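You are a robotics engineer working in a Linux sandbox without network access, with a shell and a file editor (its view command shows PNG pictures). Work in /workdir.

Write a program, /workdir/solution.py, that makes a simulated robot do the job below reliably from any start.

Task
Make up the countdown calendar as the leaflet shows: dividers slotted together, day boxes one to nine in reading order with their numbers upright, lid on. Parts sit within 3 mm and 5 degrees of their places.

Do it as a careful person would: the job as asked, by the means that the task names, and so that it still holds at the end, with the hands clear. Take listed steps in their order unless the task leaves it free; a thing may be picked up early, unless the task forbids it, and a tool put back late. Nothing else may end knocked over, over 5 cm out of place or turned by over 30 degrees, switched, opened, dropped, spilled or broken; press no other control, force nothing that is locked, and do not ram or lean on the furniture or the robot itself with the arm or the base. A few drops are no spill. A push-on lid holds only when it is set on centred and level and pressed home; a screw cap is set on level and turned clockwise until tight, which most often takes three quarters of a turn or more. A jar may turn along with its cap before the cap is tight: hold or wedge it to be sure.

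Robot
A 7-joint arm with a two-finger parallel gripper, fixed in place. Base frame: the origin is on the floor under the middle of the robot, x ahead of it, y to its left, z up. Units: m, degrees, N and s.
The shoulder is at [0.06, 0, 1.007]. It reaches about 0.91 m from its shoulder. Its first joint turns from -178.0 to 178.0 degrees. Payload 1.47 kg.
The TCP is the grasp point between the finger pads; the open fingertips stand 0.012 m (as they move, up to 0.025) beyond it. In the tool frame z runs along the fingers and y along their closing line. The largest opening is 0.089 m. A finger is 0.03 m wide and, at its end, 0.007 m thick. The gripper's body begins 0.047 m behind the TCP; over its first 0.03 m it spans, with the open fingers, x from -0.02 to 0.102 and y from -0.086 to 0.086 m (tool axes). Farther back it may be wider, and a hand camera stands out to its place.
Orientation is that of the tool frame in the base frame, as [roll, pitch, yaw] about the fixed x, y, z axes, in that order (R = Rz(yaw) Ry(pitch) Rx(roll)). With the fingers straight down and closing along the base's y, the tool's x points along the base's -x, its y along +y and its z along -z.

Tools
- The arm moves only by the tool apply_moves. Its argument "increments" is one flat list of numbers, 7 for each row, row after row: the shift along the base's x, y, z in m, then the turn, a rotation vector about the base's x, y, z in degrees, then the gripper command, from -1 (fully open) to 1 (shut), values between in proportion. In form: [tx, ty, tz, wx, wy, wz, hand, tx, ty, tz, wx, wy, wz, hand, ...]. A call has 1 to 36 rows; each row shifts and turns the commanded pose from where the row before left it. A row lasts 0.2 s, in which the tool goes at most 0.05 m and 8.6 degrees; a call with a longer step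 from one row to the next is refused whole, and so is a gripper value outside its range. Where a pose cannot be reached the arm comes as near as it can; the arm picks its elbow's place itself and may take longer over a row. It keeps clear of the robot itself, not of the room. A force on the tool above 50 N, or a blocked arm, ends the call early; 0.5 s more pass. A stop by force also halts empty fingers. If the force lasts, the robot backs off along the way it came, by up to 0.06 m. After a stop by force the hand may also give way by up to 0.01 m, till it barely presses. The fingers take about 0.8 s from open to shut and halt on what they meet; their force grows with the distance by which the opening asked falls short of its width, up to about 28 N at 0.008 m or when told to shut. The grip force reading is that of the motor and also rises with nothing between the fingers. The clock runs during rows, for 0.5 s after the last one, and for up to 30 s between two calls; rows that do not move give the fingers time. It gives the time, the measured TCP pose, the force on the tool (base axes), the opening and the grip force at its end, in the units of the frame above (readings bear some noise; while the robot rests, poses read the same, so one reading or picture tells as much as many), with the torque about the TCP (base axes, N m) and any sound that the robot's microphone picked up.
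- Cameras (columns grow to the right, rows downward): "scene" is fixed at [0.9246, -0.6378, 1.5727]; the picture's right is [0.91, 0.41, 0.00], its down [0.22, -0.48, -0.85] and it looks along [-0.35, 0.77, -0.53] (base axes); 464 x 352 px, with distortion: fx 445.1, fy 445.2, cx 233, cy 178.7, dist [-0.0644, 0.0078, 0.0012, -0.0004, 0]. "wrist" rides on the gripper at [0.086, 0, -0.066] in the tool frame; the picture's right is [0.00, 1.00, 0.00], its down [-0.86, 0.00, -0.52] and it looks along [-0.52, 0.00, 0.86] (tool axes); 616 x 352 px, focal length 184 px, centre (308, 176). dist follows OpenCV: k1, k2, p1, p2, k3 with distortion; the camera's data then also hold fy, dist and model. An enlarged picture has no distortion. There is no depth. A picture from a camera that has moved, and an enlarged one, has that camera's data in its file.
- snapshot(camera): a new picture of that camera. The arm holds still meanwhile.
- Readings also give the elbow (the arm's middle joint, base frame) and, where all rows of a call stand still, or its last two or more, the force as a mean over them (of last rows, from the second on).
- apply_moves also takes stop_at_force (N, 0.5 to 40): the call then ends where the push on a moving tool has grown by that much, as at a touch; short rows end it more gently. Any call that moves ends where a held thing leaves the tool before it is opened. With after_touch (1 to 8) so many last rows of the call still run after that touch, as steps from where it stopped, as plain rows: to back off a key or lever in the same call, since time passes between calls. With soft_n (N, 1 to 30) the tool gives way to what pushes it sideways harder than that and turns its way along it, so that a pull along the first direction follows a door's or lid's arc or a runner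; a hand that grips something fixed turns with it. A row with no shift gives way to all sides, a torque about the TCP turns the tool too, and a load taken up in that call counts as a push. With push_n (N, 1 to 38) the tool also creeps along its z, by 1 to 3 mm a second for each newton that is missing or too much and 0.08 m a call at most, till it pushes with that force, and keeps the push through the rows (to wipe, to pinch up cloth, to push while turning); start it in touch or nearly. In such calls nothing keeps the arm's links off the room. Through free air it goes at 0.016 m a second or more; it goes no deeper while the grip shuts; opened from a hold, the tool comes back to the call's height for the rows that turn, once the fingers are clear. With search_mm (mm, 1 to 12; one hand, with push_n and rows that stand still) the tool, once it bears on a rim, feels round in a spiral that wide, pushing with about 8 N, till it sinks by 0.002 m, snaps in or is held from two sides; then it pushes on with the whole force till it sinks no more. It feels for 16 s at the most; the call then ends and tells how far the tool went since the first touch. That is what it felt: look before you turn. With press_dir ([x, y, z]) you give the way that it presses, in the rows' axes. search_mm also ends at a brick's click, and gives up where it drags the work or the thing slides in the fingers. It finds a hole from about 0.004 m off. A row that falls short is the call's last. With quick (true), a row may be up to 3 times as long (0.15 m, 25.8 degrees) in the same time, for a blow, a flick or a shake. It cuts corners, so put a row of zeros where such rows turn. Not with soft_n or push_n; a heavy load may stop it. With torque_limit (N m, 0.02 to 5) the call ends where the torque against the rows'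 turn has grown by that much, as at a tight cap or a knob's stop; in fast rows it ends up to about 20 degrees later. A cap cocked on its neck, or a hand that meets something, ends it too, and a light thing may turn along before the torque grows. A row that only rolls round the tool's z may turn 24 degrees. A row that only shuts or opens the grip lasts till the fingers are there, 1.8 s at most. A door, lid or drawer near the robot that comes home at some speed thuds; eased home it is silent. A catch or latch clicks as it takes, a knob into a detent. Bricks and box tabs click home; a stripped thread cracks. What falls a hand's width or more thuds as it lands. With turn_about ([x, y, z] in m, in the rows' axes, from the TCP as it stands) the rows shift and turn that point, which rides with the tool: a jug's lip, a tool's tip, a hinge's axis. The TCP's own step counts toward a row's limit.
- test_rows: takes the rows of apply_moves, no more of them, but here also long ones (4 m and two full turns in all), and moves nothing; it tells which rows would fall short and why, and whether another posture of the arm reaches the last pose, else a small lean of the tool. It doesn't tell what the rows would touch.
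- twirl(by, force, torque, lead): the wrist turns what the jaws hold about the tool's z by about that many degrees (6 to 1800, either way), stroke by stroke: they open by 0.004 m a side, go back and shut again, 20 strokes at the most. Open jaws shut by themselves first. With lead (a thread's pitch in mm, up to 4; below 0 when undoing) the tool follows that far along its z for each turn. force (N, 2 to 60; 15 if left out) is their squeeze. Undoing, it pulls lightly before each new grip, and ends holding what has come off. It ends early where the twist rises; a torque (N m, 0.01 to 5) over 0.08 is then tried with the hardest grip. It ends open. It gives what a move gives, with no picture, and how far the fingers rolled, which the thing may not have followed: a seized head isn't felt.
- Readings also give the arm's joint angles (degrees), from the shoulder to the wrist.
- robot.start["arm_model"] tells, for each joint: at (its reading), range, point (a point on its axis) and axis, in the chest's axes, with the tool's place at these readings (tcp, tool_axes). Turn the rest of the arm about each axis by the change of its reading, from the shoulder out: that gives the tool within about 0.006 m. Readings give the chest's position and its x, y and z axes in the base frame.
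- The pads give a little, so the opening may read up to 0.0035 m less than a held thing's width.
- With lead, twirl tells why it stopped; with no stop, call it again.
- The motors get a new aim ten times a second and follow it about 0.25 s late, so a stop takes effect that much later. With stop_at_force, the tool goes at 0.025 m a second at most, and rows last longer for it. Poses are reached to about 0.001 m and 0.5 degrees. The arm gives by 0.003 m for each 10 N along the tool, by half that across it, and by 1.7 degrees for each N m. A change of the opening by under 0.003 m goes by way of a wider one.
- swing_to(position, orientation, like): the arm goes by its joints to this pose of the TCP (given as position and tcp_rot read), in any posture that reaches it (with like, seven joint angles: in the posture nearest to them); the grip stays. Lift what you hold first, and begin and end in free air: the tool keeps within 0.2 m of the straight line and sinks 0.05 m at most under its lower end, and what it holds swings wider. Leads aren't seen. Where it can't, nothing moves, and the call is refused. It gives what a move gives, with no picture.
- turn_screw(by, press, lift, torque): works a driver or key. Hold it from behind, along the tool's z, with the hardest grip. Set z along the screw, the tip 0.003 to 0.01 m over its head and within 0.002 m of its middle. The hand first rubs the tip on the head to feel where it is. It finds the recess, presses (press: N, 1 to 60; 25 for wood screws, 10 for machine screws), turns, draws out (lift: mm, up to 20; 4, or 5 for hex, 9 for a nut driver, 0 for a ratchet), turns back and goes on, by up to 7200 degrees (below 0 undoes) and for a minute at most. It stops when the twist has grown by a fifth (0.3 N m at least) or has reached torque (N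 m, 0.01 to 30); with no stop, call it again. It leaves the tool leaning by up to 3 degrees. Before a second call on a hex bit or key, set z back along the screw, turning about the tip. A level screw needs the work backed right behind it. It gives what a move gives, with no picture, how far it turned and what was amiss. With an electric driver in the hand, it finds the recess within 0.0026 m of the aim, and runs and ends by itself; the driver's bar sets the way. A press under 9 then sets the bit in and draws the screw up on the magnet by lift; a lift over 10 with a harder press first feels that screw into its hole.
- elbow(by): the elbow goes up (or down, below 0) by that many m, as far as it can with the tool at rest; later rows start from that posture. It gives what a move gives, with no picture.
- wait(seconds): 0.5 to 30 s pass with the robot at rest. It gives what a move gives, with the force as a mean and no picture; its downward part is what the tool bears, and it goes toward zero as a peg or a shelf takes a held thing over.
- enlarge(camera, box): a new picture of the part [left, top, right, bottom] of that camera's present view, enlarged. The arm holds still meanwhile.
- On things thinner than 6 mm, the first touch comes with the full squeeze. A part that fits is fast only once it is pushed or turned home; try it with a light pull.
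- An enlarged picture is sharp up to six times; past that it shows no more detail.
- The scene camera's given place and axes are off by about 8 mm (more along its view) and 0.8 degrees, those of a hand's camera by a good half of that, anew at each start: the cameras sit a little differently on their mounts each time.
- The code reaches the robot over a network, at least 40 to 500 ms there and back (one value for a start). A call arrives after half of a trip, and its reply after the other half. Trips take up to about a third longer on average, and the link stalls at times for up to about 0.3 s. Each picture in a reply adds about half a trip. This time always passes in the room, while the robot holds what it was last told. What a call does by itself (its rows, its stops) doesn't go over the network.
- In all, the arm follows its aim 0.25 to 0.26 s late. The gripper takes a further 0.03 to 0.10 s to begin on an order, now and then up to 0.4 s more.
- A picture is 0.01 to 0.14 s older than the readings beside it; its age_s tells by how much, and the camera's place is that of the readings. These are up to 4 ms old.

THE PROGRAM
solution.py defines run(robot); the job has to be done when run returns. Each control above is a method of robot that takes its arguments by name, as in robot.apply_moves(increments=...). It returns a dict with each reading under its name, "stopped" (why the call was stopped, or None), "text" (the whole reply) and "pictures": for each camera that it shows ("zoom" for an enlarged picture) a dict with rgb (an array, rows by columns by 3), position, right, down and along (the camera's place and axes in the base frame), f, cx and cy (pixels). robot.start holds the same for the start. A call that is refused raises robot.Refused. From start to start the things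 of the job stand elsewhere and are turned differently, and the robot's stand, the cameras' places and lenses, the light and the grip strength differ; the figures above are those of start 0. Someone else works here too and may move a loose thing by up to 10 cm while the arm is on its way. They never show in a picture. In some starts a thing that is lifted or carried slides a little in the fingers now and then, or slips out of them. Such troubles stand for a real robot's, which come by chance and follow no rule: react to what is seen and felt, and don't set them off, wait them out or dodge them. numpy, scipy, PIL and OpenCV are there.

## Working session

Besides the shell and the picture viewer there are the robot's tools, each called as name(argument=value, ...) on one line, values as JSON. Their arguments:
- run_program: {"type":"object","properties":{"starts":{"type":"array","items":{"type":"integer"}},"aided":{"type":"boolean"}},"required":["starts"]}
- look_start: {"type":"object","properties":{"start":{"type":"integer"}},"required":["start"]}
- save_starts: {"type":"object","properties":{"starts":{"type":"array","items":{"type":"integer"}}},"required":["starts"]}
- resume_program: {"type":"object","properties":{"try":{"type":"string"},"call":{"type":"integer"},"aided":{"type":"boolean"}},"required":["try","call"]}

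Start 0 reads:
clock: 0.0
position: [0.2377, 0.2793, 1.0036]
tcp_rot: [180.0, 0.0, 180.0]
contact_force: [-1.3, -0.6, -0.5]
ft_torque: [-0.03, -0.01, 0.01]
opening: 0.0888
gripper_force: 0.1
joint angles: [58.2, -28.6, -0.6, 137.7, -0.3, 70.9, -122.2]
elbow: [0.0106, -0.0785, 1.2867]
chest position: [-0.0001, 0.0, 1.007]
chest axes: [[1.0, 0.0, 0.0], [0.0, 1.0, 0.0], [0.0, 0.0, 1.0]]
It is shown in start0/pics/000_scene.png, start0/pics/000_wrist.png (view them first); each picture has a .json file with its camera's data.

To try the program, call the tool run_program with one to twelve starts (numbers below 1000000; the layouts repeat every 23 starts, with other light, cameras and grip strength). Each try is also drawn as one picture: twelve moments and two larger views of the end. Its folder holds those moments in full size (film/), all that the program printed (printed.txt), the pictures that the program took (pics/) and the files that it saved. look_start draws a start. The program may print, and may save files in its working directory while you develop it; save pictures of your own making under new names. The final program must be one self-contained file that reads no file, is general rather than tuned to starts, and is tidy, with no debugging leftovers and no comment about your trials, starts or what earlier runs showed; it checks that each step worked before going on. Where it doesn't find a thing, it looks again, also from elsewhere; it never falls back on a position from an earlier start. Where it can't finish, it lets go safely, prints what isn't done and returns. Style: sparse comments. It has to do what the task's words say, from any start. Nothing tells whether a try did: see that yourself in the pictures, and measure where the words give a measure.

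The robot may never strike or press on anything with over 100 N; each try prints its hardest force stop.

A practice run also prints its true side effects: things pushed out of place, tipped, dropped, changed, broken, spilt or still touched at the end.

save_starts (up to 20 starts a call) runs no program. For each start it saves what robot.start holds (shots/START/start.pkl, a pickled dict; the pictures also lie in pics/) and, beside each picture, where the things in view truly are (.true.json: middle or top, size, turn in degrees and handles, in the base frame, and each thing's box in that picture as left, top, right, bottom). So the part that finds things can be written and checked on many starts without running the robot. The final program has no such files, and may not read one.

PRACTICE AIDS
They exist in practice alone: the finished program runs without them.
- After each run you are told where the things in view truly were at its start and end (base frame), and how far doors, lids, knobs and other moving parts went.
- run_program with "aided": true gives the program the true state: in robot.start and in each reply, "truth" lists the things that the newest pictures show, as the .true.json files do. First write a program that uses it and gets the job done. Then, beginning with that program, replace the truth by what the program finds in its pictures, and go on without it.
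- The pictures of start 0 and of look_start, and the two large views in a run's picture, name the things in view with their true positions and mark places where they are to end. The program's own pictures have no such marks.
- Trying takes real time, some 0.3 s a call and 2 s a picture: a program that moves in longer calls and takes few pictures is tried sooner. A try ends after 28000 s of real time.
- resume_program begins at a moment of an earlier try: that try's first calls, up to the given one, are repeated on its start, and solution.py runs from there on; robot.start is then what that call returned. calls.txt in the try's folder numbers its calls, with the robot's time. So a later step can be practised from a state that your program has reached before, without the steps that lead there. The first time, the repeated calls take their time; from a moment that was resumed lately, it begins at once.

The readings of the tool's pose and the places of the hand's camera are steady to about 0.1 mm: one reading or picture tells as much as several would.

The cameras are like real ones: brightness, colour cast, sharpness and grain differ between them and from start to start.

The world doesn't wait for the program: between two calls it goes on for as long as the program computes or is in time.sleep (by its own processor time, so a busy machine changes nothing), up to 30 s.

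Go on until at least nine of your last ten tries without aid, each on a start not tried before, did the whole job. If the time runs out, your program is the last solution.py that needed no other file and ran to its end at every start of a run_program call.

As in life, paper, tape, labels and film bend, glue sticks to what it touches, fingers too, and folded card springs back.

```bash
cd /workdir; ls -laR . | head -50; cat start0/pics/*.json; nproc; free -g; python3 -V
```

```text
.:
total 16
drwxr-xr-x  4 agent agent 4096 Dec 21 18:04 .
drwxr-xr-x 22 root  root  4096 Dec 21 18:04 ..
drwxr-xr-x  2 agent agent 4096 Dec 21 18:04 pics
drwxr-xr-x  3 agent agent 4096 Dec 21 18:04 start0

./pics:
total 8
drwxr-xr-x 2 agent agent 4096 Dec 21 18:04 .
drwxr-xr-x 4 agent agent 4096 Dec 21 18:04 ..

./start0:
total 12
drwxr-xr-x 3 agent agent 4096 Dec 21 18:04 .
drwxr-xr-x 4 agent agent 4096 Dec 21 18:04 ..
drwxr-xr-x 2 agent agent 4096 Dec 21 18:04 pics

./start0/pics:
total 596
drwxr-xr-x 2 agent agent   4096 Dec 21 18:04 .
drwxr-xr-x 3 agent agent   4096 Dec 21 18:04 ..
-rw-r--r-- 1 agent agent    277 Jan  1  1970 000_scene.json
-rw-r--r-- 1 agent agent 248841 Jan  1  1970 000_scene.png
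-rw-r--r-- 1 agent agent    193 Jan  1  1970 000_wrist.json
-rw-r--r-- 1 agent agent 343664 Jan  1  1970 000_wrist.png
{"position": [0.9246, -0.6378, 1.5727], "right": [0.9116, 0.4111, 0.0], "down": [0.2166, -0.4803, -0.8499], "along": [-0.3494, 0.7748, -0.5269], "f": 445.1, "cx": 233.0, "cy": 178.7, "fy": 445.2, "dist": [-0.0644, 0.0078, 0.0012, -0.0004, 0], "model": "radial", "age_s": 0.068}{"position": [0.1499, 0.2792, 1.0697], "right": [0.0, 1.0, -0.0003], "down": [0.8555, 0.0002, 0.5177], "along": [0.5177, -0.0003, -0.8555], "f": 183.9, "cx": 308.0, "cy": 176.0, "age_s": 0.043}2
               total        used        free      shared  buff/cache   available
Mem:               3           0           3           0           0           3
Swap:              0           0           0
Python 3.13.15
```

View /workdir/start0/pics/000_scene.png

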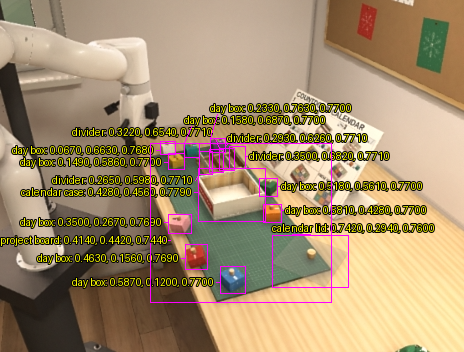

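View /workdir/start0/pics/000_wrist.png

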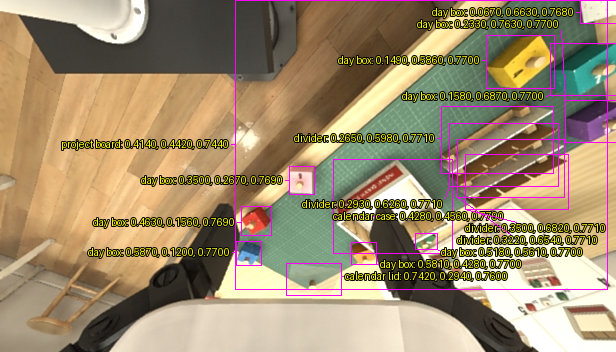

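save_starts(starts=[0,1,2,3,4,5,6,7,8,9,10,11])

```text
shots/0: start.pkl, pics/000_scene.true.json, pics/000_wrist.true.json
shots/1: start.pkl, pics/000_scene.true.json, pics/000_wrist.true.json
shots/2: start.pkl, pics/000_scene.true.json, pics/000_wrist.true.json
shots/3: start.pkl, pics/000_scene.true.json, pics/000_wrist.true.json
shots/4: start.pkl, pics/000_scene.true.json, pics/000_wrist.true.json
shots/5: start.pkl, pics/000_scene.true.json, pics/000_wrist.true.json
shots/6: start.pkl, pics/000_scene.true.json, pics/000_wrist.true.json
shots/7: start.pkl, pics/000_scene.true.json, pics/000_wrist.true.json
shots/8: start.pkl, pics/000_scene.true.json, pics/000_wrist.true.json
shots/9: start.pkl, pics/000_scene.true.json, pics/000_wrist.true.json
shots/10: start.pkl, pics/000_scene.true.json, pics/000_wrist.true.json
shots/11: start.pkl, pics/000_scene.true.json, pics/000_wrist.true.json
```

look_start(start=1)

```text
clock: 0.0
position: [0.4038, 0.125, 1.0449]
tcp_rot: [180.0, 0.0, 180.0]
contact_force: [0.4, -0.6, 0.1]
ft_torque: [-0.03, 0.02, 0.0]
opening: 0.0887
gripper_force: 0.1
joint angles: [73.3, -31.8, -41.7, 125.0, -20.8, 80.5, -140.3]
elbow: [0.0617, -0.1233, 1.2767]
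chest position: [0.0, -0.0001, 1.007]
chest axes: [[1.0, 0.0, 0.0], [0.0, 1.0, 0.0], [0.0, 0.0, 1.0]]
pictures: runs/002_start1/pics/000_scene.png, runs/002_start1/pics/000_wrist.png
```

```bash
cd /workdir; cat shots/0/pics/000_scene.true.json; echo; python3 -c "
import pickle
s=pickle.load(open('shots/0/start.pkl','rb'))
for k,v in s.items():
    if k=='pictures':
        for c,p in v.items(): print(c,{a:(b if a!='rgb' else b.shape) for a,b in p.items()})
    else: print(k,v)
"; ls -R shots/0 runs; pip list 2>/dev/null
```

```text
{"time_s": 0.0, "things": [{"name": "calendar case", "centre": [0.428, 0.456, 0.779], "size": [0.166, 0.166, 0.062], "yaw": -45.0, "tilt": 0, "foot_top_z": [0.748, 0.81], "box": [198, 168, 265, 221]}, {"name": "divider", "centre": [0.293, 0.626, 0.771], "size": [0.154, 0.002, 0.034], "yaw": -45.0, "tilt": 0, "foot_top_z": [0.754, 0.788], "box": [209, 149, 223, 172]}, {"name": "divider", "centre": [0.35, 0.682, 0.771], "size": [0.154, 0.002, 0.034], "yaw": -45.0, "tilt": 0, "foot_top_z": [0.754, 0.788], "box": [229, 146, 245, 168]}, {"name": "divider", "centre": [0.265, 0.598, 0.771], "size": [0.154, 0.002, 0.034], "yaw": -45.0, "tilt": 0, "foot_top_z": [0.754, 0.788], "box": [199, 151, 212, 174]}, {"name": "divider", "centre": [0.322, 0.654, 0.771], "size": [0.154, 0.002, 0.034], "yaw": -45.0, "tilt": 0, "foot_top_z": [0.754, 0.788], "box": [219, 148, 234, 170]}, {"name": "day box", "centre": [0.463, 0.156, 0.769], "size": [0.046, 0.046, 0.045], "yaw": 33.0, "tilt": 17, "foot_top_z": [0.74, 0.799], "box": [185, 244, 207, 269]}, {"name": "day box", "centre": [0.067, 0.663, 0.768], "size": [0.046, 0.046, 0.045], "yaw": 44.0, "tilt": 16, "foot_top_z": [0.74, 0.796], "box": [160, 141, 175, 154]}, {"name": "day box", "centre": [0.518, 0.561, 0.77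], "size": [0.046, 0.046, 0.045], "yaw": 169.0, "tilt": 0, "foot_top_z": [0.748, 0.793], "box": [259, 178, 277, 196]}, {"name": "day box", "centre": [0.149, 0.586, 0.77], "size": [0.046, 0.046, 0.045], "yaw": 54.0, "tilt": 0, "foot_top_z": [0.748, 0.793], "box": [168, 153, 184, 169]}, {"name": "day box", "centre": [0.587, 0.12, 0.77], "size": [0.046, 0.046, 0.045], "yaw": 59.0, "tilt": 0, "foot_top_z": [0.748, 0.793], "box": [220, 266, 245, 293]}, {"name": "day box", "centre": [0.35, 0.267, 0.769], "size": [0.046, 0.046, 0.045], "yaw": -87.0, "tilt": 13, "foot_top_z": [0.74, 0.798], "box": [168, 214, 191, 233]}, {"name": "day box", "centre": [0.158, 0.687, 0.77], "size": [0.046, 0.046, 0.045], "yaw": 135.0, "tilt": 0, "foot_top_z": [0.748, 0.793], "box": [184, 143, 199, 157]}, {"name": "day box", "centre": [0.581, 0.428, 0.77], "size": [0.046, 0.046, 0.045], "yaw": 120.0, "tilt": 0, "foot_top_z": [0.748, 0.793], "box": [263, 204, 281, 222]}, {"name": "day box", "centre": [0.233, 0.763, 0.77], "size": [0.046, 0.046, 0.045], "yaw": 132.0, "tilt": 0, "foot_top_z": [0.748, 0.793], "box": [210, 138, 225, 152]}, {"name": "calendar lid", "centre": [0.742, 0.294, 0.76], "size": [0.154, 0.154, 0.025], "yaw": 80.0, "tilt": 0, "foot_top_z": [0.748, 0.773], "box": [272, 235, 348, 287]}, {"name": "project board", "centre": [0.414, 0.442, 0.744], "size": [0.78, 0.32, 0.008], "yaw": -45.0, "tilt": 0, "foot_top_z": [0.74, 0.748], "box": [150, 143, 331, 302]}]}
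stopped None
text clock: 0.0
position: [0.2377, 0.2793, 1.0036]
tcp_rot: [180.0, 0.0, 180.0]
contact_force: [-1.3, -0.6, -0.5]
ft_torque: [-0.03, -0.01, 0.01]
opening: 0.0888
gripper_force: 0.1
joint angles: [58.2, -28.6, -0.6, 137.7, -0.3, 70.9, -122.2]
elbow: [0.0106, -0.0785, 1.2867]
chest position: [-0.0001, 0.0, 1.007]
chest axes: [[1.0, 0.0, 0.0], [0.0, 1.0, 0.0], [0.0, 0.0, 1.0]]
clock 0.0
position [0.2377, 0.2793, 1.0036]
tcp_rot [180.0, 0.0, 180.0]
contact_force [-1.3, -0.6, -0.5]
ft_torque [-0.03, -0.01, 0.01]
opening 0.0888
gripper_force 0.1
joint angles [58.2, -28.6, -0.6, 137.7, -0.3, 70.9, -122.2]
elbow [0.0106, -0.0785, 1.2867]
chest position [-0.0001, 0.0, 1.007]
chest axes [[1.0, 0.0, 0.0], [0.0, 1.0, 0.0], [0.0, 0.0, 1.0]]
scene {'position': array([ 0.9246, -0.6378,  1.5727]), 'right': array([0.9116, 0.4111, 0.    ]), 'down': array([ 0.2166, -0.4803, -0.8499]), 'along': array([-0.3494,  0.7748, -0.5269]), 'f': 445.1, 'cx': 233.0, 'cy': 178.7, 'fy': 445.2, 'dist': array([-0.0644,  0.0078,  0.0012, -0.0004,  0.    ]), 'model': 'radial', 'age_s': 0.068, 'rgb': (352, 464, 3)}
wrist {'position': array([0.1499, 0.2792, 1.0697]), 'right': array([ 0.e+00,  1.e+00, -3.e-04]), 'down': array([8.555e-01, 2.000e-04, 5.177e-01]), 'along': array([ 5.177e-01, -3.000e-04, -8.555e-01]), 'f': 183.9, 'cx': 308.0, 'cy': 176.0, 'age_s': 0.043, 'rgb': (352, 616, 3)}
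arm_model {'at': [58.22, -28.57, -0.55, 137.72, -0.28, 70.85, -122.18], 'range': [[-175.0, 175.0], [-116.0, 118.0], [-175.0, 175.0], [-3.0, 181.0], [-175.0, 175.0], [-95.0, 178.0], [-175.0, 175.0]], 'point': [[0.06, 0.0, 0.0], [0.06, 0.0, 0.0], [-0.0138, -0.1191, 0.2573], [0.0109, -0.0802, 0.2824], [0.1971, 0.215, 0.2433], [0.1971, 0.215, 0.2433], [0.2376, 0.2793, 0.1463]], 'axis': [[0.0, 0.0, 1.0], [-0.85, 0.5267, 0.0], [-0.2519, -0.4066, 0.8782], [-0.8455, 0.5339, 0.0046], [0.5031, 0.7995, -0.3281], [-0.8464, 0.5326, 0.0], [0.0, -0.0001, -1.0]], 'slides': [False, False, False, False, False, False, False], 'tcp': [0.2375, 0.2793, -0.0035], 'tool_axes': [[-1.0, 0.0, 0.0], [0.0, 1.0, -0.0001], [0.0, -0.0001, -1.0]]}
runs:
002_start1

runs/002_start1:
pics

runs/002_start1/pics:
000_scene.json
000_scene.png
000_wrist.json
000_wrist.png

shots/0:
pics
start.pkl

shots/0/pics:
000_scene.json
000_scene.png
000_scene.true.json
000_wrist.json
000_wrist.png
000_wrist.true.json
```

View /workdir/runs/002_start1/pics/000_scene.png

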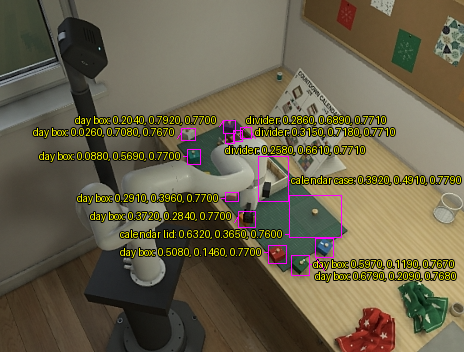

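View /workdir/runs/002_start1/pics/000_wrist.png

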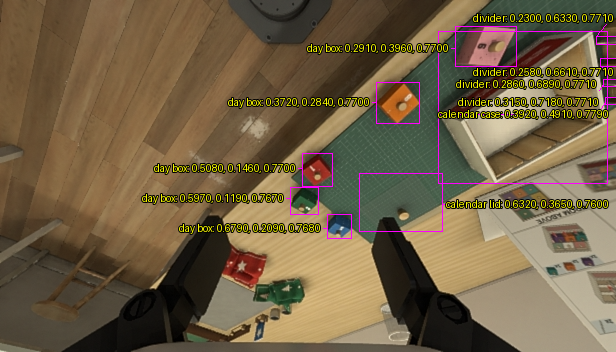

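save_starts(starts=[12,13,14,15,16,17,18,19,20,21,22,23,24,25,26,27,28,29,30,31])

```text
shots/12: start.pkl, pics/000_scene.true.json, pics/000_wrist.true.json
shots/13: start.pkl, pics/000_scene.true.json, pics/000_wrist.true.json
shots/14: start.pkl, pics/000_scene.true.json, pics/000_wrist.true.json
shots/15: start.pkl, pics/000_scene.true.json, pics/000_wrist.true.json
shots/16: start.pkl, pics/000_scene.true.json, pics/000_wrist.true.json
shots/17: start.pkl, pics/000_scene.true.json, pics/000_wrist.true.json
shots/18: start.pkl, pics/000_scene.true.json, pics/000_wrist.true.json
shots/19: start.pkl, pics/000_scene.true.json, pics/000_wrist.true.json
shots/20: start.pkl, pics/000_scene.true.json, pics/000_wrist.true.json
shots/21: start.pkl, pics/000_scene.true.json, pics/000_wrist.true.json
shots/22: start.pkl, pics/000_scene.true.json, pics/000_wrist.true.json
shots/23: start.pkl, pics/000_scene.true.json, pics/000_wrist.true.json
shots/24: start.pkl, pics/000_scene.true.json, pics/000_wrist.true.json
shots/25: start.pkl, pics/000_scene.true.json, pics/000_wrist.true.json
shots/26: start.pkl, pics/000_scene.true.json, pics/000_wrist.true.json
shots/27: start.pkl, pics/000_scene.true.json, pics/000_wrist.true.json
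shots/28: start.pkl, pics/000_scene.true.json, pics/000_wrist.true.json
shots/29: start.pkl, pics/000_scene.true.json, pics/000_wrist.true.json
shots/30: start.pkl, pics/000_scene.true.json, pics/000_wrist.true.json
shots/31: start.pkl, pics/000_scene.true.json, pics/000_wrist.true.json
```

```bash
cd /workdir; python3 -c "
import json,pickle,numpy as np
for s in range(32):
    T={}
    for c in ['scene','wrist']:
        for t in json.load(open(f'shots/{s}/pics/000_{c}.true.json'))['things']:
            T[(t['name'],tuple(t['centre']))]=t
    st=pickle.load(open(f'shots/{s}/start.pkl','rb'))
    print('start',s,st['position'],st['tcp_rot'],st['pictures']['scene']['position'],st['pictures']['scene']['f'],st['pictures']['wrist']['f'],st['opening'])
    for k,t in T.items():
        if t['name'] in ('calendar case','project board','calendar lid'): print('   ',t['name'],t['centre'],t['size'],t['yaw'],t['tilt'])
    print('   ',sum(k[0]=='divider' for k in T),sum(k[0]=='day box' for k in T),[t['tilt'] for k,t in T.items() if k[0]=='day box'],set(k[0] for k in T)-{'calendar case','project board','calendar lid','divider','day box'})
"; python3 -c "
import cv2,scipy,numpy,PIL;print(cv2.__version__,scipy.__version__,numpy.__version__,PIL.__version__)
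import importlib
for m in ['matplotlib','sklearn','torch','skimage','mujoco','numba']:
    try: importlib.import_module(m);print(m,'ok')
    except Exception as e: print(m,'no')
"; fc-list | head
```

```text
start 0 [0.2377, 0.2793, 1.0036] [180.0, 0.0, 180.0] [ 0.9246 -0.6378  1.5727] 445.1 183.9 0.0888
    calendar case [0.428, 0.456, 0.779] [0.166, 0.166, 0.062] -45.0 0
    calendar lid [0.742, 0.294, 0.76] [0.154, 0.154, 0.025] 80.0 0
    project board [0.414, 0.442, 0.744] [0.78, 0.32, 0.008] -45.0 0
    4 9 [17, 16, 0, 0, 0, 13, 0, 0, 0] set()
start 1 [0.4038, 0.125, 1.0449] [180.0, 0.0, 180.0] [ 0.501  -0.7379  2.1798] 445.1 183.9 0.0887
    calendar case [0.392, 0.491, 0.779] [0.166, 0.166, 0.062] -45.0 0
    calendar lid [0.632, 0.365, 0.76] [0.154, 0.154, 0.025] -46.0 0
    4 8 [0, 10, 11, 13, 0, 0, 0, 0] set()
start 2 [0.3698, 0.3633, 1.029] [-180.0, 0.0, -180.0] [ 0.5931 -0.4086  1.4446] 391.9 183.9 0.0887
    calendar case [0.392, 0.421, 0.779] [0.166, 0.166, 0.062] -45.0 0
    calendar lid [0.659, 0.256, 0.76] [0.154, 0.154, 0.025] 0.0 0
    project board [0.378, 0.407, 0.744] [0.78, 0.32, 0.008] -45.0 0
    4 9 [0, 0, 0, 0, 0, 0, 0, 13, 0] set()
start 3 [0.2341, 0.2825, 1.0508] [180.0, 0.0, 180.0] [-0.4087  0.5781  1.5906] 402.4 183.9 0.0887
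    calendar case [0.286, 0.456, 0.779] [0.166, 0.166, 0.062] -45.0 0
    calendar lid [0.505, 0.117, 0.76] [0.154, 0.154, 0.025] 6.0 4
    project board [0.272, 0.442, 0.744] [0.78, 0.32, 0.008] -45.0 0
    4 9 [0, 0, 0, 0, 0, 0, 0, 11, 8] set()
start 4 [0.4471, -0.1697, 1.099] [180.0, 0.0, -180.0] [0.1622 0.567  1.678 ] 339.3 183.9 0.089
    calendar case [0.525, 0.07, 0.779] [0.166, 0.166, 0.062] -90.0 0
    calendar lid [0.568, -0.271, 0.76] [0.154, 0.154, 0.025] -26.0 0
    project board [0.505, 0.07, 0.744] [0.78, 0.32, 0.008] -90.0 0
    4 9 [11, 14, 12, 0, 11, 0, 0, 0, 0] set()
start 5 [0.3874, -0.0581, 1.0559] [180.0, 0.0, 180.0] [ 0.6142 -0.3042  1.6844] 296.8 183.9 0.0888
    calendar case [0.463, 0.279, 0.779] [0.166, 0.166, 0.062] -45.0 0
    calendar lid [0.742, 0.139, 0.76] [0.154, 0.154, 0.025] 34.0 0
    4 9 [0, 0, 0, 14, 0, 0, 0, 0, 0] set()
start 6 [0.1079, 0.3538, 1.108] [-180.0, 0.0, -180.0] [ 0.4589 -0.3091  1.7234] 420.6 183.9 0.0889
    calendar case [0.354, 0.295, 0.779] [0.166, 0.166, 0.062] -44.0 0
    calendar lid [0.706, 0.185, 0.76] [0.154, 0.154, 0.025] 1.0 0
    4 9 [0, 14, 0, 0, 0, 11, 0, 0, 0] set()
start 7 [0.4677, 0.2577, 1.0144] [-180.0, 0.0, -180.0] [ 0.4989 -0.4529  1.3972] 404.5 183.9 0.0885
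    calendar case [0.397, 0.415, 0.779] [0.166, 0.166, 0.062] -46.0 0
    calendar lid [0.642, 0.205, 0.76] [0.154, 0.154, 0.025] 19.0 0
    project board [0.383, 0.401, 0.744] [0.78, 0.32, 0.008] -46.0 0
    4 9 [0, 0, 0, 0, 0, 13, 0, 0, 0] set()
start 8 [-0.0646, 0.4715, 1.0727] [180.0, 0.0, -180.0] [ 0.5385 -0.5462  1.773 ] 445.1 183.9 0.089
    calendar case [0.286, 0.456, 0.779] [0.166, 0.166, 0.062] -45.0 0
    calendar lid [0.586, 0.305, 0.76] [0.154, 0.154, 0.025] 129.0 0
    4 9 [0, 0, 12, 0, 0, 0, 0, 0, 0] {'card stand'}
start 9 [0.3128, 0.3334, 1.0441] [180.0, 0.0, 180.0] [ 0.6932 -0.3529  1.6089] 389.5 183.9 0.0888
    calendar case [0.397, 0.355, 0.779] [0.166, 0.166, 0.062] -45.0 0
    calendar lid [0.729, 0.205, 0.76] [0.154, 0.154, 0.025] 57.0 0
    project board [0.383, 0.341, 0.744] [0.78, 0.32, 0.008] -45.0 0
    4 9 [0, 0, 0, 0, 0, 15, 0, 0, 9] set()
start 10 [0.3766, 0.1077, 1.0725] [180.0, 0.0, 180.0] [ 0.7942 -0.5897  1.688 ] 445.1 183.9 0.0887
    calendar case [0.373, 0.333, 0.779] [0.166, 0.166, 0.062] -53.0 0
    calendar lid [0.64, 0.252, 0.76] [0.154, 0.154, 0.025] -109.0 0
    project board [0.308, 0.407, 0.744] [0.78, 0.32, 0.008] -45.0 0
    4 8 [0, 0, 0, 0, 0, 0, 0, 10] set()
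start 11 [0.2036, 0.403, 1.0871] [180.0, 0.0, 180.0] [ 0.6299 -0.4713  1.4264] 422.3 183.9 0.0884
    calendar case [0.332, 0.397, 0.779] [0.166, 0.166, 0.062] 126.0 0
    calendar lid [0.713, 0.218, 0.76] [0.154, 0.154, 0.025] -83.0 0
    project board [0.38, 0.404, 0.744] [0.78, 0.32, 0.008] -44.0 0
    4 9 [14, 0, 0, 0, 0, 0, 0, 0, 0] set()
start 12 [0.0875, 0.4697, 1.0891] [-180.0, 0.0, 180.0] [ 0.5858 -0.1661  1.6689] 398.2 183.9 0.0887
    calendar case [0.364, 0.466, 0.779] [0.166, 0.166, 0.062] 142.0 0
    calendar lid [0.653, 0.242, 0.76] [0.154, 0.154, 0.025] -134.0 0
    4 9 [0, 0, 0, 0, 0, 9, 0, 0, 0] {'card stand'}
start 13 [0.423, 0.2114, 1.104] [-180.0, 0.0, -180.0] [-0.3621  0.3316  1.4584] 418.9 183.9 0.0889
    calendar case [0.428, 0.385, 0.779] [0.166, 0.166, 0.062] -45.0 0
    calendar lid [0.716, 0.178, 0.76] [0.154, 0.154, 0.025] -134.0 0
    project board [0.414, 0.371, 0.744] [0.78, 0.32, 0.008] -45.0 0
    4 9 [0, 0, 0, 0, 0, 0, 0, 0, 0] set()
start 14 [0.2117, 0.3992, 1.0235] [180.0, 0.0, 180.0] [ 0.6008 -0.5808  1.4694] 403.0 183.9 0.0888
    calendar case [0.47, 0.271, 0.779] [0.166, 0.166, 0.062] -44.0 0
    calendar lid [0.734, 0.041, 0.76] [0.154, 0.154, 0.025] 0.0 0
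    4 9 [0, 0, 0, 0, 0, 12, 0, 0, 0] {'card stand'}
start 15 [0.416, -0.1987, 1.0651] [180.0, 0.0, 180.0] [0.1269 0.5467 1.7387] 345.3 183.9 0.0887
    calendar case [0.538, 0.067, 0.779] [0.166, 0.166, 0.062] -88.0 0
    calendar lid [0.606, -0.305, 0.76] [0.154, 0.154, 0.025] -132.0 0
    project board [0.518, 0.066, 0.744] [0.78, 0.32, 0.008] -88.0 0
    4 9 [0, 11, 0, 0, 0, 0, 0, 0, 0] set()
start 16 [0.4203, 0.0799, 1.0799] [-180.0, 0.0, 180.0] [ 0.6581 -1.1564  1.7994] 445.1 183.9 0.0888
    calendar case [0.39, 0.429, 0.779] [0.166, 0.166, 0.062] 27.0 0
    calendar lid [0.683, 0.235, 0.76] [0.154, 0.154, 0.025] 75.0 0
    4 9 [0, 0, 0, 0, 0, 12, 11, 0, 0] set()
start 17 [0.2062, 0.3646, 1.094] [-180.0, 0.0, -180.0] [ 0.818  -0.4425  1.671 ] 312.3 183.9 0.0887
    calendar case [0.534, 0.209, 0.779] [0.166, 0.166, 0.062] -45.0 0
    calendar lid [0.798, 0.038, 0.76] [0.154, 0.154, 0.025] 149.0 0
    4 9 [14, 0, 0, 12, 0, 16, 0, 0, 9] {'card stand'}
start 18 [0.0426, 0.3534, 1.0051] [180.0, 0.0, -180.0] [ 0.4838 -0.334   1.561 ] 370.1 183.9 0.0888
    calendar case [0.353, 0.567, 0.779] [0.166, 0.166, 0.062] -39.0 0
    calendar lid [0.633, 0.309, 0.76] [0.154, 0.154, 0.025] -83.0 0
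    project board [0.309, 0.48, 0.744] [0.78, 0.32, 0.008] -44.0 0
    4 9 [0, 0, 0, 13, 0, 0, 0, 0, 0] set()
start 19 [0.0819, 0.4572, 1.0141] [-180.0, 0.0, 180.0] [ 0.3178 -0.378   2.0236] 445.1 183.9 0.0886
    calendar case [0.38, 0.391, 0.779] [0.166, 0.166, 0.062] -131.0 0
    calendar lid [0.72, 0.28, 0.76] [0.154, 0.154, 0.025] -73.0 0
    4 9 [0, 0, 0, 13, 13, 0, 0, 0, 0] {'card stand'}
start 20 [0.052, 0.4114, 1.0043] [-180.0, 0.0, 180.0] [ 0.5186 -0.285   1.6275] 377.7 183.9 0.0888
    calendar case [0.445, 0.492, 0.779] [0.166, 0.166, 0.062] -53.0 0
    calendar lid [0.714, 0.308, 0.76] [0.154, 0.154, 0.025] 43.0 5
    4 9 [0, 0, 0, 12, 0, 0, 11, 0, 0] {'card stand'}
start 21 [0.2507, 0.3858, 1.0884] [-180.0, 0.0, 180.0] [ 0.068  -0.4637  1.6131] 325.8 183.9 0.0886
    calendar case [0.564, 0.115, 0.779] [0.166, 0.166, 0.062] 7.0 0
    calendar lid [0.6, -0.193, 0.76] [0.154, 0.154, 0.025] 158.0 0
    4 9 [0, 10, 0, 10, 0, 0, 0, 0, 0] set()
start 22 [0.4105, 0.3414, 1.0227] [180.0, 0.0, -180.0] [ 0.4724 -0.4183  1.6307] 428.1 183.9 0.0888
    calendar case [0.439, 0.402, 0.779] [0.166, 0.166, 0.062] -44.0 0
    calendar lid [0.759, 0.217, 0.76] [0.154, 0.154, 0.025] -170.0 0
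    project board [0.425, 0.387, 0.744] [0.78, 0.32, 0.008] -44.0 0
    4 9 [0, 0, 0, 13, 12, 0, 11, 0, 0] set()
start 23 [0.4779, 0.2112, 1.0445] [180.0, 0.0, -180.0] [-0.2947  0.3976  1.6473] 394.8 183.9 0.0888
    calendar case [0.428, 0.456, 0.779] [0.166, 0.166, 0.062] -45.0 0
    calendar lid [0.742, 0.294, 0.76] [0.154, 0.154, 0.025] 80.0 0
    project board [0.414, 0.442, 0.744] [0.78, 0.32, 0.008] -45.0 0
    4 9 [17, 16, 0, 0, 0, 13, 0, 0, 0] set()
start 24 [0.4149, 0.205, 1.0574] [-180.0, 0.0, 180.0] [ 0.504  -0.3644  1.4477] 400.9 183.9 0.0887
    calendar case [0.392, 0.491, 0.779] [0.166, 0.166, 0.062] -45.0 0
    calendar lid [0.632, 0.365, 0.76] [0.154, 0.154, 0.025] -46.0 0
    project board [0.378, 0.477, 0.744] [0.78, 0.32, 0.008] -45.0 0
    4 9 [0, 10, 11, 12, 13, 0, 0, 0, 0] set()
start 25 [0.2876, 0.2863, 1.0369] [180.0, 0.0, -180.0] [-0.2895  0.2622  1.583 ] 445.1 183.9 0.0888
    calendar case [0.392, 0.421, 0.779] [0.166, 0.166, 0.062] -45.0 0
    calendar lid [0.659, 0.256, 0.76] [0.154, 0.154, 0.025] 0.0 0
    project board [0.378, 0.407, 0.744] [0.78, 0.32, 0.008] -45.0 0
    4 9 [0, 0, 0, 0, 0, 0, 0, 13, 0] set()
start 26 [0.0346, 0.4459, 1.0289] [-180.0, 0.0, 180.0] [ 0.513  -0.2681  1.5724] 336.1 183.9 0.089
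    calendar case [0.286, 0.456, 0.779] [0.166, 0.166, 0.062] -45.0 0
    calendar lid [0.505, 0.117, 0.76] [0.154, 0.154, 0.025] 6.0 4
    4 9 [0, 0, 0, 0, 0, 0, 0, 11, 8] {'card stand'}
start 27 [0.45, 0.1844, 1.0925] [180.0, 0.0, 180.0] [ 0.2917 -0.9839  1.7076] 445.1 183.9 0.0886
    calendar case [0.525, 0.07, 0.779] [0.166, 0.166, 0.062] -90.0 0
    calendar lid [0.568, -0.271, 0.76] [0.154, 0.154, 0.025] -26.0 0
    project board [0.505, 0.07, 0.744] [0.78, 0.32, 0.008] -90.0 0
    4 9 [11, 14, 12, 0, 11, 0, 0, 0, 0] set()
start 28 [0.3761, 0.1661, 1.0533] [-180.0, 0.0, -180.0] [ 0.6498 -0.2894  1.6798] 295.1 183.9 0.0889
    calendar case [0.463, 0.279, 0.779] [0.166, 0.166, 0.062] -45.0 0
    calendar lid [0.742, 0.139, 0.76] [0.154, 0.154, 0.025] 34.0 0
    project board [0.449, 0.265, 0.744] [0.78, 0.32, 0.008] -45.0 0
    4 9 [0, 0, 0, 14, 0, 0, 0, 0, 0] set()
start 29 [0.1232, 0.4757, 1.0626] [180.0, 0.0, -180.0] [ 0.3788 -0.3626  1.6811] 430.8 183.9 0.0889
    calendar case [0.354, 0.295, 0.779] [0.166, 0.166, 0.062] -44.0 0
    calendar lid [0.706, 0.185, 0.76] [0.154, 0.154, 0.025] 1.0 0
    4 9 [0, 14, 0, 0, 0, 11, 0, 0, 0] {'card stand'}
start 30 [0.2418, 0.4579, 1.0882] [180.0, 0.0, -180.0] [ 0.6294 -0.3585  1.482 ] 421.7 183.9 0.0888
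    calendar case [0.397, 0.415, 0.779] [0.166, 0.166, 0.062] -46.0 0
    calendar lid [0.642, 0.205, 0.76] [0.154, 0.154, 0.025] 19.0 0
    4 9 [0, 0, 0, 0, 0, 13, 0, 0, 0] {'card stand'}
start 31 [0.2925, 0.4346, 1.0746] [180.0, 0.0, -180.0] [-0.3094  0.4275  1.7091] 421.5 183.9 0.0888
    calendar case [0.286, 0.456, 0.779] [0.166, 0.166, 0.062] -45.0 0
    calendar lid [0.586, 0.305, 0.76] [0.154, 0.154, 0.025] 129.0 0
    project board [0.272, 0.442, 0.744] [0.78, 0.32, 0.008] -45.0 0
    4 9 [0, 0, 12, 0, 0, 0, 0, 0, 0] set()
4.12.0 1.16.1 2.3.5 12.3.0
matplotlib no
sklearn no
torch no
skimage no
mujoco ok
numba nobash: fc-list: command not found
```

```bash
cd /workdir; mkdir -p dev; cat > solution.py <<'EOF'
import numpy as np, pickle
from scipy.spatial.transform import Rotation as Rot

def Rof(r): return Rot.from_euler('xyz', r['tcp_rot'], degrees=True).as_matrix()
def down(yaw, pitch=0):
    return (Rot.from_euler('z', yaw, degrees=True)*Rot.from_euler('y', pitch, degrees=True)).as_matrix() @ np.diag([-1.,1,-1])
def run(robot):
    st = robot.start
    cur = [np.array(st['position']), Rof(st)]
    def go(p, R, g=-1):
        p = np.array(p, float)
        d = p-cur[0]; w = Rot.from_matrix(R@cur[1].T).as_rotvec(degrees=True)
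        n = int(max(1, np.ceil(np.linalg.norm(d)/0.045), np.ceil(np.linalg.norm(w)/8)))
        r = robot.apply_moves(increments=(list(d/n)+list(w/n)+[g])*n)
        cur[0], cur[1] = p, R
        print(r['text']); print(list(r.keys()), list(r['pictures'].keys()))
        return r
    r = robot.enlarge(camera='scene', box=[255, 80, 395, 215]); print(r['text'])
    print({k:(v if k!='rgb' else v.shape) for k,v in r['pictures']['zoom'].items()})
    r = robot.enlarge(camera='scene', box=[180, 130, 280, 230])
    go([0.40,0.43,1.0], down(45))
    r = robot.snapshot(camera='wrist'); print(r['text'])
    r = robot.enlarge(camera='wrist', box=[208, 80, 408, 280])
    print({k:(v if k!='rgb' else v.shape) for k,v in r['pictures']['zoom'].items()})
    r = robot.enlarge(camera='wrist', box=[0, 0, 616, 352])
    print({k:(v if k!='rgb' else v.shape) for k,v in r['pictures']['zoom'].items()})
    go([0.42,0.45,1.0], down(45,-25))
    r = robot.snapshot(camera='wrist')
    r = robot.enlarge(camera='wrist', box=[158, 60, 458, 260])
    go([0.27,0.60,0.90], down(45))
    r = robot.snapshot(camera='wrist')
    r = robot.enlarge(camera='wrist', box=[158, 60, 458, 260])
EOF
```

```text
(no output)
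```

run_program(starts=[0], aided=true)

```text
start 0: the program ran to its end; ended at 9 s after 12 calls; force stops 0; side effects: none; picture: runs/004_start0/film.png
truly, at the start (base frame, m): calendar case middle [0.428, 0.456, 0.779], turned -45.0 degrees; divider middle [0.293, 0.626, 0.771], turned -45.0 degrees; divider middle [0.35, 0.682, 0.771], turned -45.0 degrees; divider middle [0.265, 0.598, 0.771], turned -45.0 degrees; divider middle [0.322, 0.654, 0.771], turned -45.0 degrees; day box middle [0.463, 0.156, 0.769], turned 33.0 degrees; day box middle [0.067, 0.663, 0.768], turned 44.0 degrees; day box middle [0.518, 0.561, 0.77], turned 169.0 degrees; day box middle [0.149, 0.586, 0.77], turned 54.0 degrees; day box middle [0.587, 0.12, 0.77], turned 59.0 degrees; day box middle [0.35, 0.267, 0.769], turned -87.0 degrees; day box middle [0.158, 0.687, 0.77], turned 135.0 degrees; day box middle [0.581, 0.428, 0.77], turned 120.0 degrees; day box middle [0.233, 0.763, 0.77], turned 132.0 degrees; calendar lid middle [0.742, 0.294, 0.76], turned 80.0 degrees; project board middle [0.414, 0.442, 0.744], turned -45.0 degrees
truly, at the end (base frame, m): calendar case middle [0.428, 0.456, 0.779], turned -45.0 degrees; divider middle [0.293, 0.626, 0.771], turned -45.0 degrees; divider middle [0.35, 0.682, 0.771], turned -45.0 degrees; divider middle [0.265, 0.598, 0.771], turned -45.0 degrees; divider middle [0.322, 0.654, 0.771], turned -45.0 degrees; day box middle [0.463, 0.156, 0.769], turned 33.0 degrees; day box middle [0.067, 0.663, 0.768], turned 44.0 degrees; day box middle [0.518, 0.561, 0.77], turned 169.0 degrees; day box middle [0.149, 0.586, 0.77], turned 54.0 degrees; day box middle [0.587, 0.12, 0.77], turned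 59.0 degrees; day box middle [0.35, 0.267, 0.769], turned -87.0 degrees; day box middle [0.158, 0.687, 0.77], turned 135.0 degrees; day box middle [0.581, 0.428, 0.77], turned 120.0 degrees; day box middle [0.233, 0.763, 0.77], turned 132.0 degrees; calendar lid middle [0.742, 0.294, 0.76], turned 80.0 degrees; card stand middle [0.308, 0.64, 0.758], turned -45.0 degrees
5
position: [0.3999, 0.4299, 0.9994]
tcp_rot: [-179.9, -0.1, -135.0]
contact_force: [0.1, -1.1, 0.4]
ft_torque: [0.0, 0.03, 0.0]
opening: 0.0888
gripper_force: 0.0
joint angles: [57.3, 14.3, -6.4, 93.7, 1.6, 72.2, -174.4]
elbow: [0.1311, 0.1002, 1.2788]
joints allow a turn about the tool's z of: [360.0, 0.0]
chest position: [-0.0001, 0.0, 1.007]
chest axes: [[1.0, 0.0, 0.0], [0.0, 1.0, 0.0], [0.0, 0.0, 1.0]]
['stopped', 'text', 'clock', 'position', 'tcp_rot', 'contact_force', 'ft_torque', 'opening', 'gripper_force', 'joint angles', 'elbow', "joints allow a turn about the tool's z of", 'chest position', 'chest axes', 'truth', 'pictures'] []
taken
{'position': array([0.3372, 0.3693, 1.0645]), 'right': array([-0.7065,  0.7077, -0.0036]), 'down': array([0.6045, 0.6062, 0.5169]), 'along': array([ 0.368 ,  0.363 , -0.8561]), 'f': 323.6, 'cx': 308.0, 'cy': 169.0, 'age_s': 0.03, 'rgb': (352, 616, 3)}
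{'position': array([0.3371, 0.3692, 1.0645]), 'right': array([-0.7064,  0.7078, -0.0036]), 'down': array([0.6046, 0.606 , 0.517 ]), 'along': array([ 0.3682,  0.363 , -0.856 ]), 'f': 183.9, 'cx': 308.0, 'cy': 176.0, 'age_s': 0.049, 'rgb': (352, 616, 3)}
clock: 5.1
position: [0.4198, 0.4511, 0.9993]
tcp_rot: [-179.9, 24.9, -135.1]
contact_force: [-0.7, -0.6, -0.2]
ft_torque: [-0.01, 0.01, 0.03]
opening: 0.0888
gripper_force: 0.1
joint angles: [58.2, 3.4, -6.1, 116.8, -4.7, 35.2, -169.5]
elbow: [0.1018, 0.0545, 1.2978]
joints allow a turn about the tool's z of: [340.0, 0.0]
chest position: [-0.0001, 0.0, 1.007]
chest axes: [[1.0, 0.0, 0.0], [0.0, 1.0, 0.0], [0.0, 0.0, 1.0]]
['stopped', 'text', 'clock', 'position', 'tcp_rot', 'contact_force', 'ft_torque', 'opening', 'gripper_force', 'joint angles', 'elbow', "joints allow a turn about the tool's z of", 'chest position', 'chest axes', 'truth', 'pictures'] []
clock: 7.8
position: [0.2672, 0.6025, 0.8985]
tcp_rot: [-179.9, -0.1, -134.9]
contact_force: [1.1, 0.1, -0.2]
ft_torque: [0.0, -0.03, 0.02]
opening: 0.0888
gripper_force: 0.0
joint angles: [70.1, 36.5, 1.4, 77.0, -1.0, 66.6, -153.5]
elbow: [0.1331, 0.2053, 1.2089]
joints allow a turn about the tool's z of: [350.0, -30.0]
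chest position: [-0.0001, 0.0001, 1.007]
chest axes: [[1.0, 0.0001, 0.0], [-0.0001, 1.0, -0.0001], [0.0, 0.0001, 1.0]]
['stopped', 'text', 'clock', 'position', 'tcp_rot', 'contact_force', 'ft_torque', 'opening', 'gripper_force', 'joint angles', 'elbow', "joints allow a turn about the tool's z of", 'chest position', 'chest axes', 'truth', 'pictures'] []
```

```bash
cd /workdir; ls -R runs/004_start0; cat runs/004_start0/calls.txt; head -c 2500 runs/004_start0/printed.txt
```

```text
runs/004_start0:
calls.txt
film
film.png
pics
printed.txt
solution.py

runs/004_start0/film:
00_0s.png
01_0s.png
02_0s.png
03_5s.png
04_5s.png
05_5s.png
06_5s.png
07_5s.png
08_5s.png
09_9s.png
10_9s.png
11_9s.png

runs/004_start0/pics:
000_scene.json
000_scene.png
000_wrist.json
000_wrist.png
001_zoom.json
001_zoom.png
002_zoom.json
002_zoom.png
004_wrist.json
004_wrist.png
005_zoom.json
005_zoom.png
006_zoom.json
006_zoom.png
009_wrist.json
009_wrist.png
010_zoom.json
010_zoom.png
012_wrist.json
012_wrist.png
013_zoom.json
013_zoom.png
1 0.1 s enlarge
2 0.5 s enlarge
3 2.5 s apply_moves
4 2.7 s snapshot
5 3.0 s enlarge
6 3.4 s enlarge
7 5.1 s apply_moves
8 5.3 s snapshot
9 5.6 s enlarge
10 7.8 s apply_moves
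11 8.0 s snapshot
12 8.3 s enlarge
2.60 times; it has an f, cx and cy of its own
{'position': array([ 0.9246, -0.6378,  1.5727]), 'right': array([0.9116, 0.4111, 0.    ]), 'down': array([ 0.2166, -0.4803, -0.8499]), 'along': array([-0.3494,  0.7748, -0.5269]), 'f': 1155.1, 'cx': -9.6, 'cy': 259.6, 'age_s': 0.084, 'rgb': (354, 464, 3)}
clock: 2.5
position: [0.3999, 0.4299, 0.9994]
tcp_rot: [-179.9, -0.1, -135.0]
contact_force: [0.1, -1.1, 0.4]
ft_torque: [0.0, 0.03, 0.0]
opening: 0.0888
gripper_force: 0.0
joint angles: [57.3, 14.3, -6.4, 93.7, 1.6, 72.2, -174.4]
elbow: [0.1311, 0.1002, 1.2788]
joints allow a turn about the tool's z of: [360.0, 0.0]
chest position: [-0.0001, 0.0, 1.007]
chest axes: [[1.0, 0.0, 0.0], [0.0, 1.0, 0.0], [0.0, 0.0, 1.0]]
['stopped', 'text', 'clock', 'position', 'tcp_rot', 'contact_force', 'ft_torque', 'opening', 'gripper_force', 'joint angles', 'elbow', "joints allow a turn about the tool's z of", 'chest position', 'chest axes', 'truth', 'pictures'] []
taken
{'position': array([0.3372, 0.3693, 1.0645]), 'right': array([-0.7065,  0.7077, -0.0036]), 'down': array([0.6045, 0.6062, 0.5169]), 'along': array([ 0.368 ,  0.363 , -0.8561]), 'f': 323.6, 'cx': 308.0, 'cy': 169.0, 'age_s': 0.03, 'rgb': (352, 616, 3)}
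{'position': array([0.3371, 0.3692, 1.0645]), 'right': array([-0.7064,  0.7078, -0.0036]), 'down': array([0.6046, 0.606 , 0.517 ]), 'along': array([ 0.3682,  0.363 , -0.856 ]), 'f': 183.9, 'cx': 308.0, 'cy': 176.0, 'age_s': 0.049, 'rgb': (352, 616, 3)}
clock: 5.1
position: [0.4198, 0.4511, 0.9993]
tcp_rot: [-179.9, 24.9, -135.1]
contact_force: [-0.7, -0.6, -0.2]
ft_torque: [-0.01, 0.01, 0.03]
opening: 0.0888
gripper_force: 0.1
joint angles: [58.2, 3.4, -6.1, 116.8, -4.7, 35.2, -169.5]
elbow: [0.1018, 0.0545, 1.2978]
joints allow a turn about the tool's z of: [340.0, 0.0]
chest position: [-0.0001, 0.0, 1.007]
chest axes: [[1.0, 0.0, 0.0], [0.0, 1.0, 0.0], [0.0, 0.0, 1.0]]
['stopped', 'text', 'clock', 'position', 'tcp_rot', 'contact_force', 'ft_torque', 'opening', 'gripper_force', 'joint angles', 'elbow', "joints allow a turn about the tool's z of", 'chest position', 'chest axes', 'truth', 'pictures'] []
clock: 7.8
position: [0.2672, 0.6025, 0.8985]
tcp_rot: [-179.9, -0.1, -134.9]
contact_force: [1.1, 0.1, -0.2]
ft_torque: [0.0, -0.03, 0.02]
opening: 0.0888
gripper_force: 0.0
joint angles: [70.1, 36.5, 1.4, 77.0, -1.0, 66.6, -153.5]
elbow: [0.1331, 0.2053, 1.2089]
joints allow a turn about the tool's z of: [350.0, -30.0]
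chest position: [-0.0001, 0.0001, 1.007]
che
```

View /workdir/runs/004_start0/film.png

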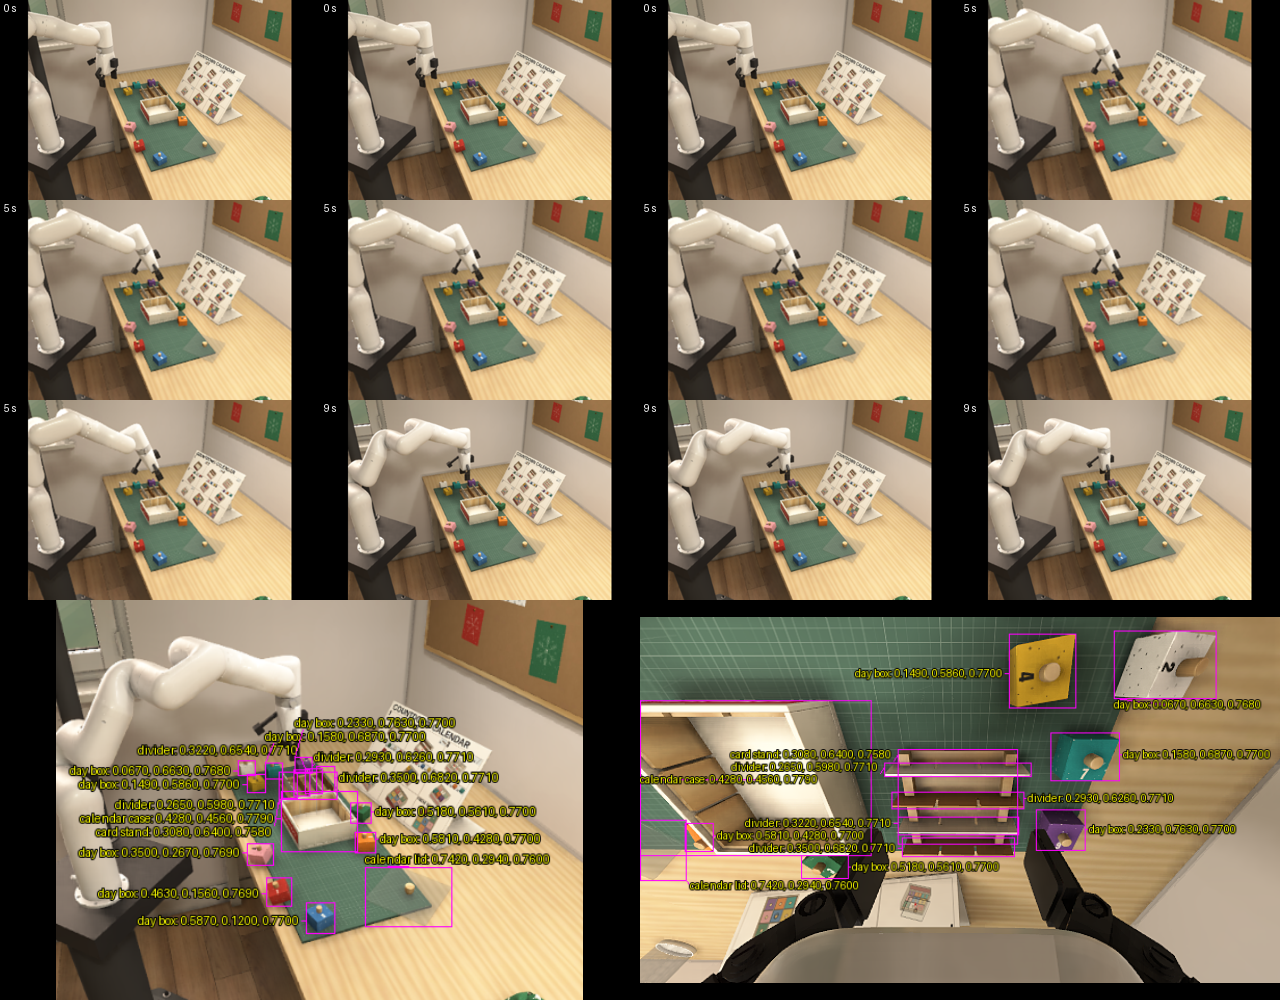

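```bash
cd /workdir; cat > dev/mont.py <<'EOF'
import sys,cv2,numpy as np
def mont(ims,cols=2,scale=1.0,out='/tmp/m.png',labels=None):
    ims=[cv2.resize(i,None,fx=scale,fy=scale,interpolation=cv2.INTER_CUBIC if scale>1 else cv2.INTER_AREA) if scale!=1 else i.copy() for i in ims]
    ims=[cv2.cvtColor(i,cv2.COLOR_GRAY2BGR) if i.ndim==2 else i for i in ims]
    h=max(i.shape[0] for i in ims);w=max(i.shape[1] for i in ims)
    rows=(len(ims)+cols-1)//cols
    M=np.zeros((rows*h,cols*w,3),np.uint8)
    for k,i in enumerate(ims):
        if labels: cv2.putText(i,str(labels[k]),(2,12),0,0.42,(0,255,255),1)
        M[k//cols*h:k//cols*h+i.shape[0],k%cols*w:k%cols*w+i.shape[1]]=i
    cv2.imwrite(out,M)
if __name__=='__main__':
    out,cols,scale=sys.argv[1],int(sys.argv[2]),float(sys.argv[3])
    mont([cv2.imread(f) for f in sys.argv[4:]],cols,scale,out,[f.split('/')[-1][:-4] for f in sys.argv[4:]])
EOF
P=runs/004_start0/pics; python3 dev/mont.py /tmp/m.png 2 1.2 $P/001_zoom.png $P/002_zoom.png $P/004_wrist.png $P/005_zoom.png $P/009_wrist.png $P/010_zoom.png $P/012_wrist.png $P/013_zoom.png
```

```text
(no output)
```

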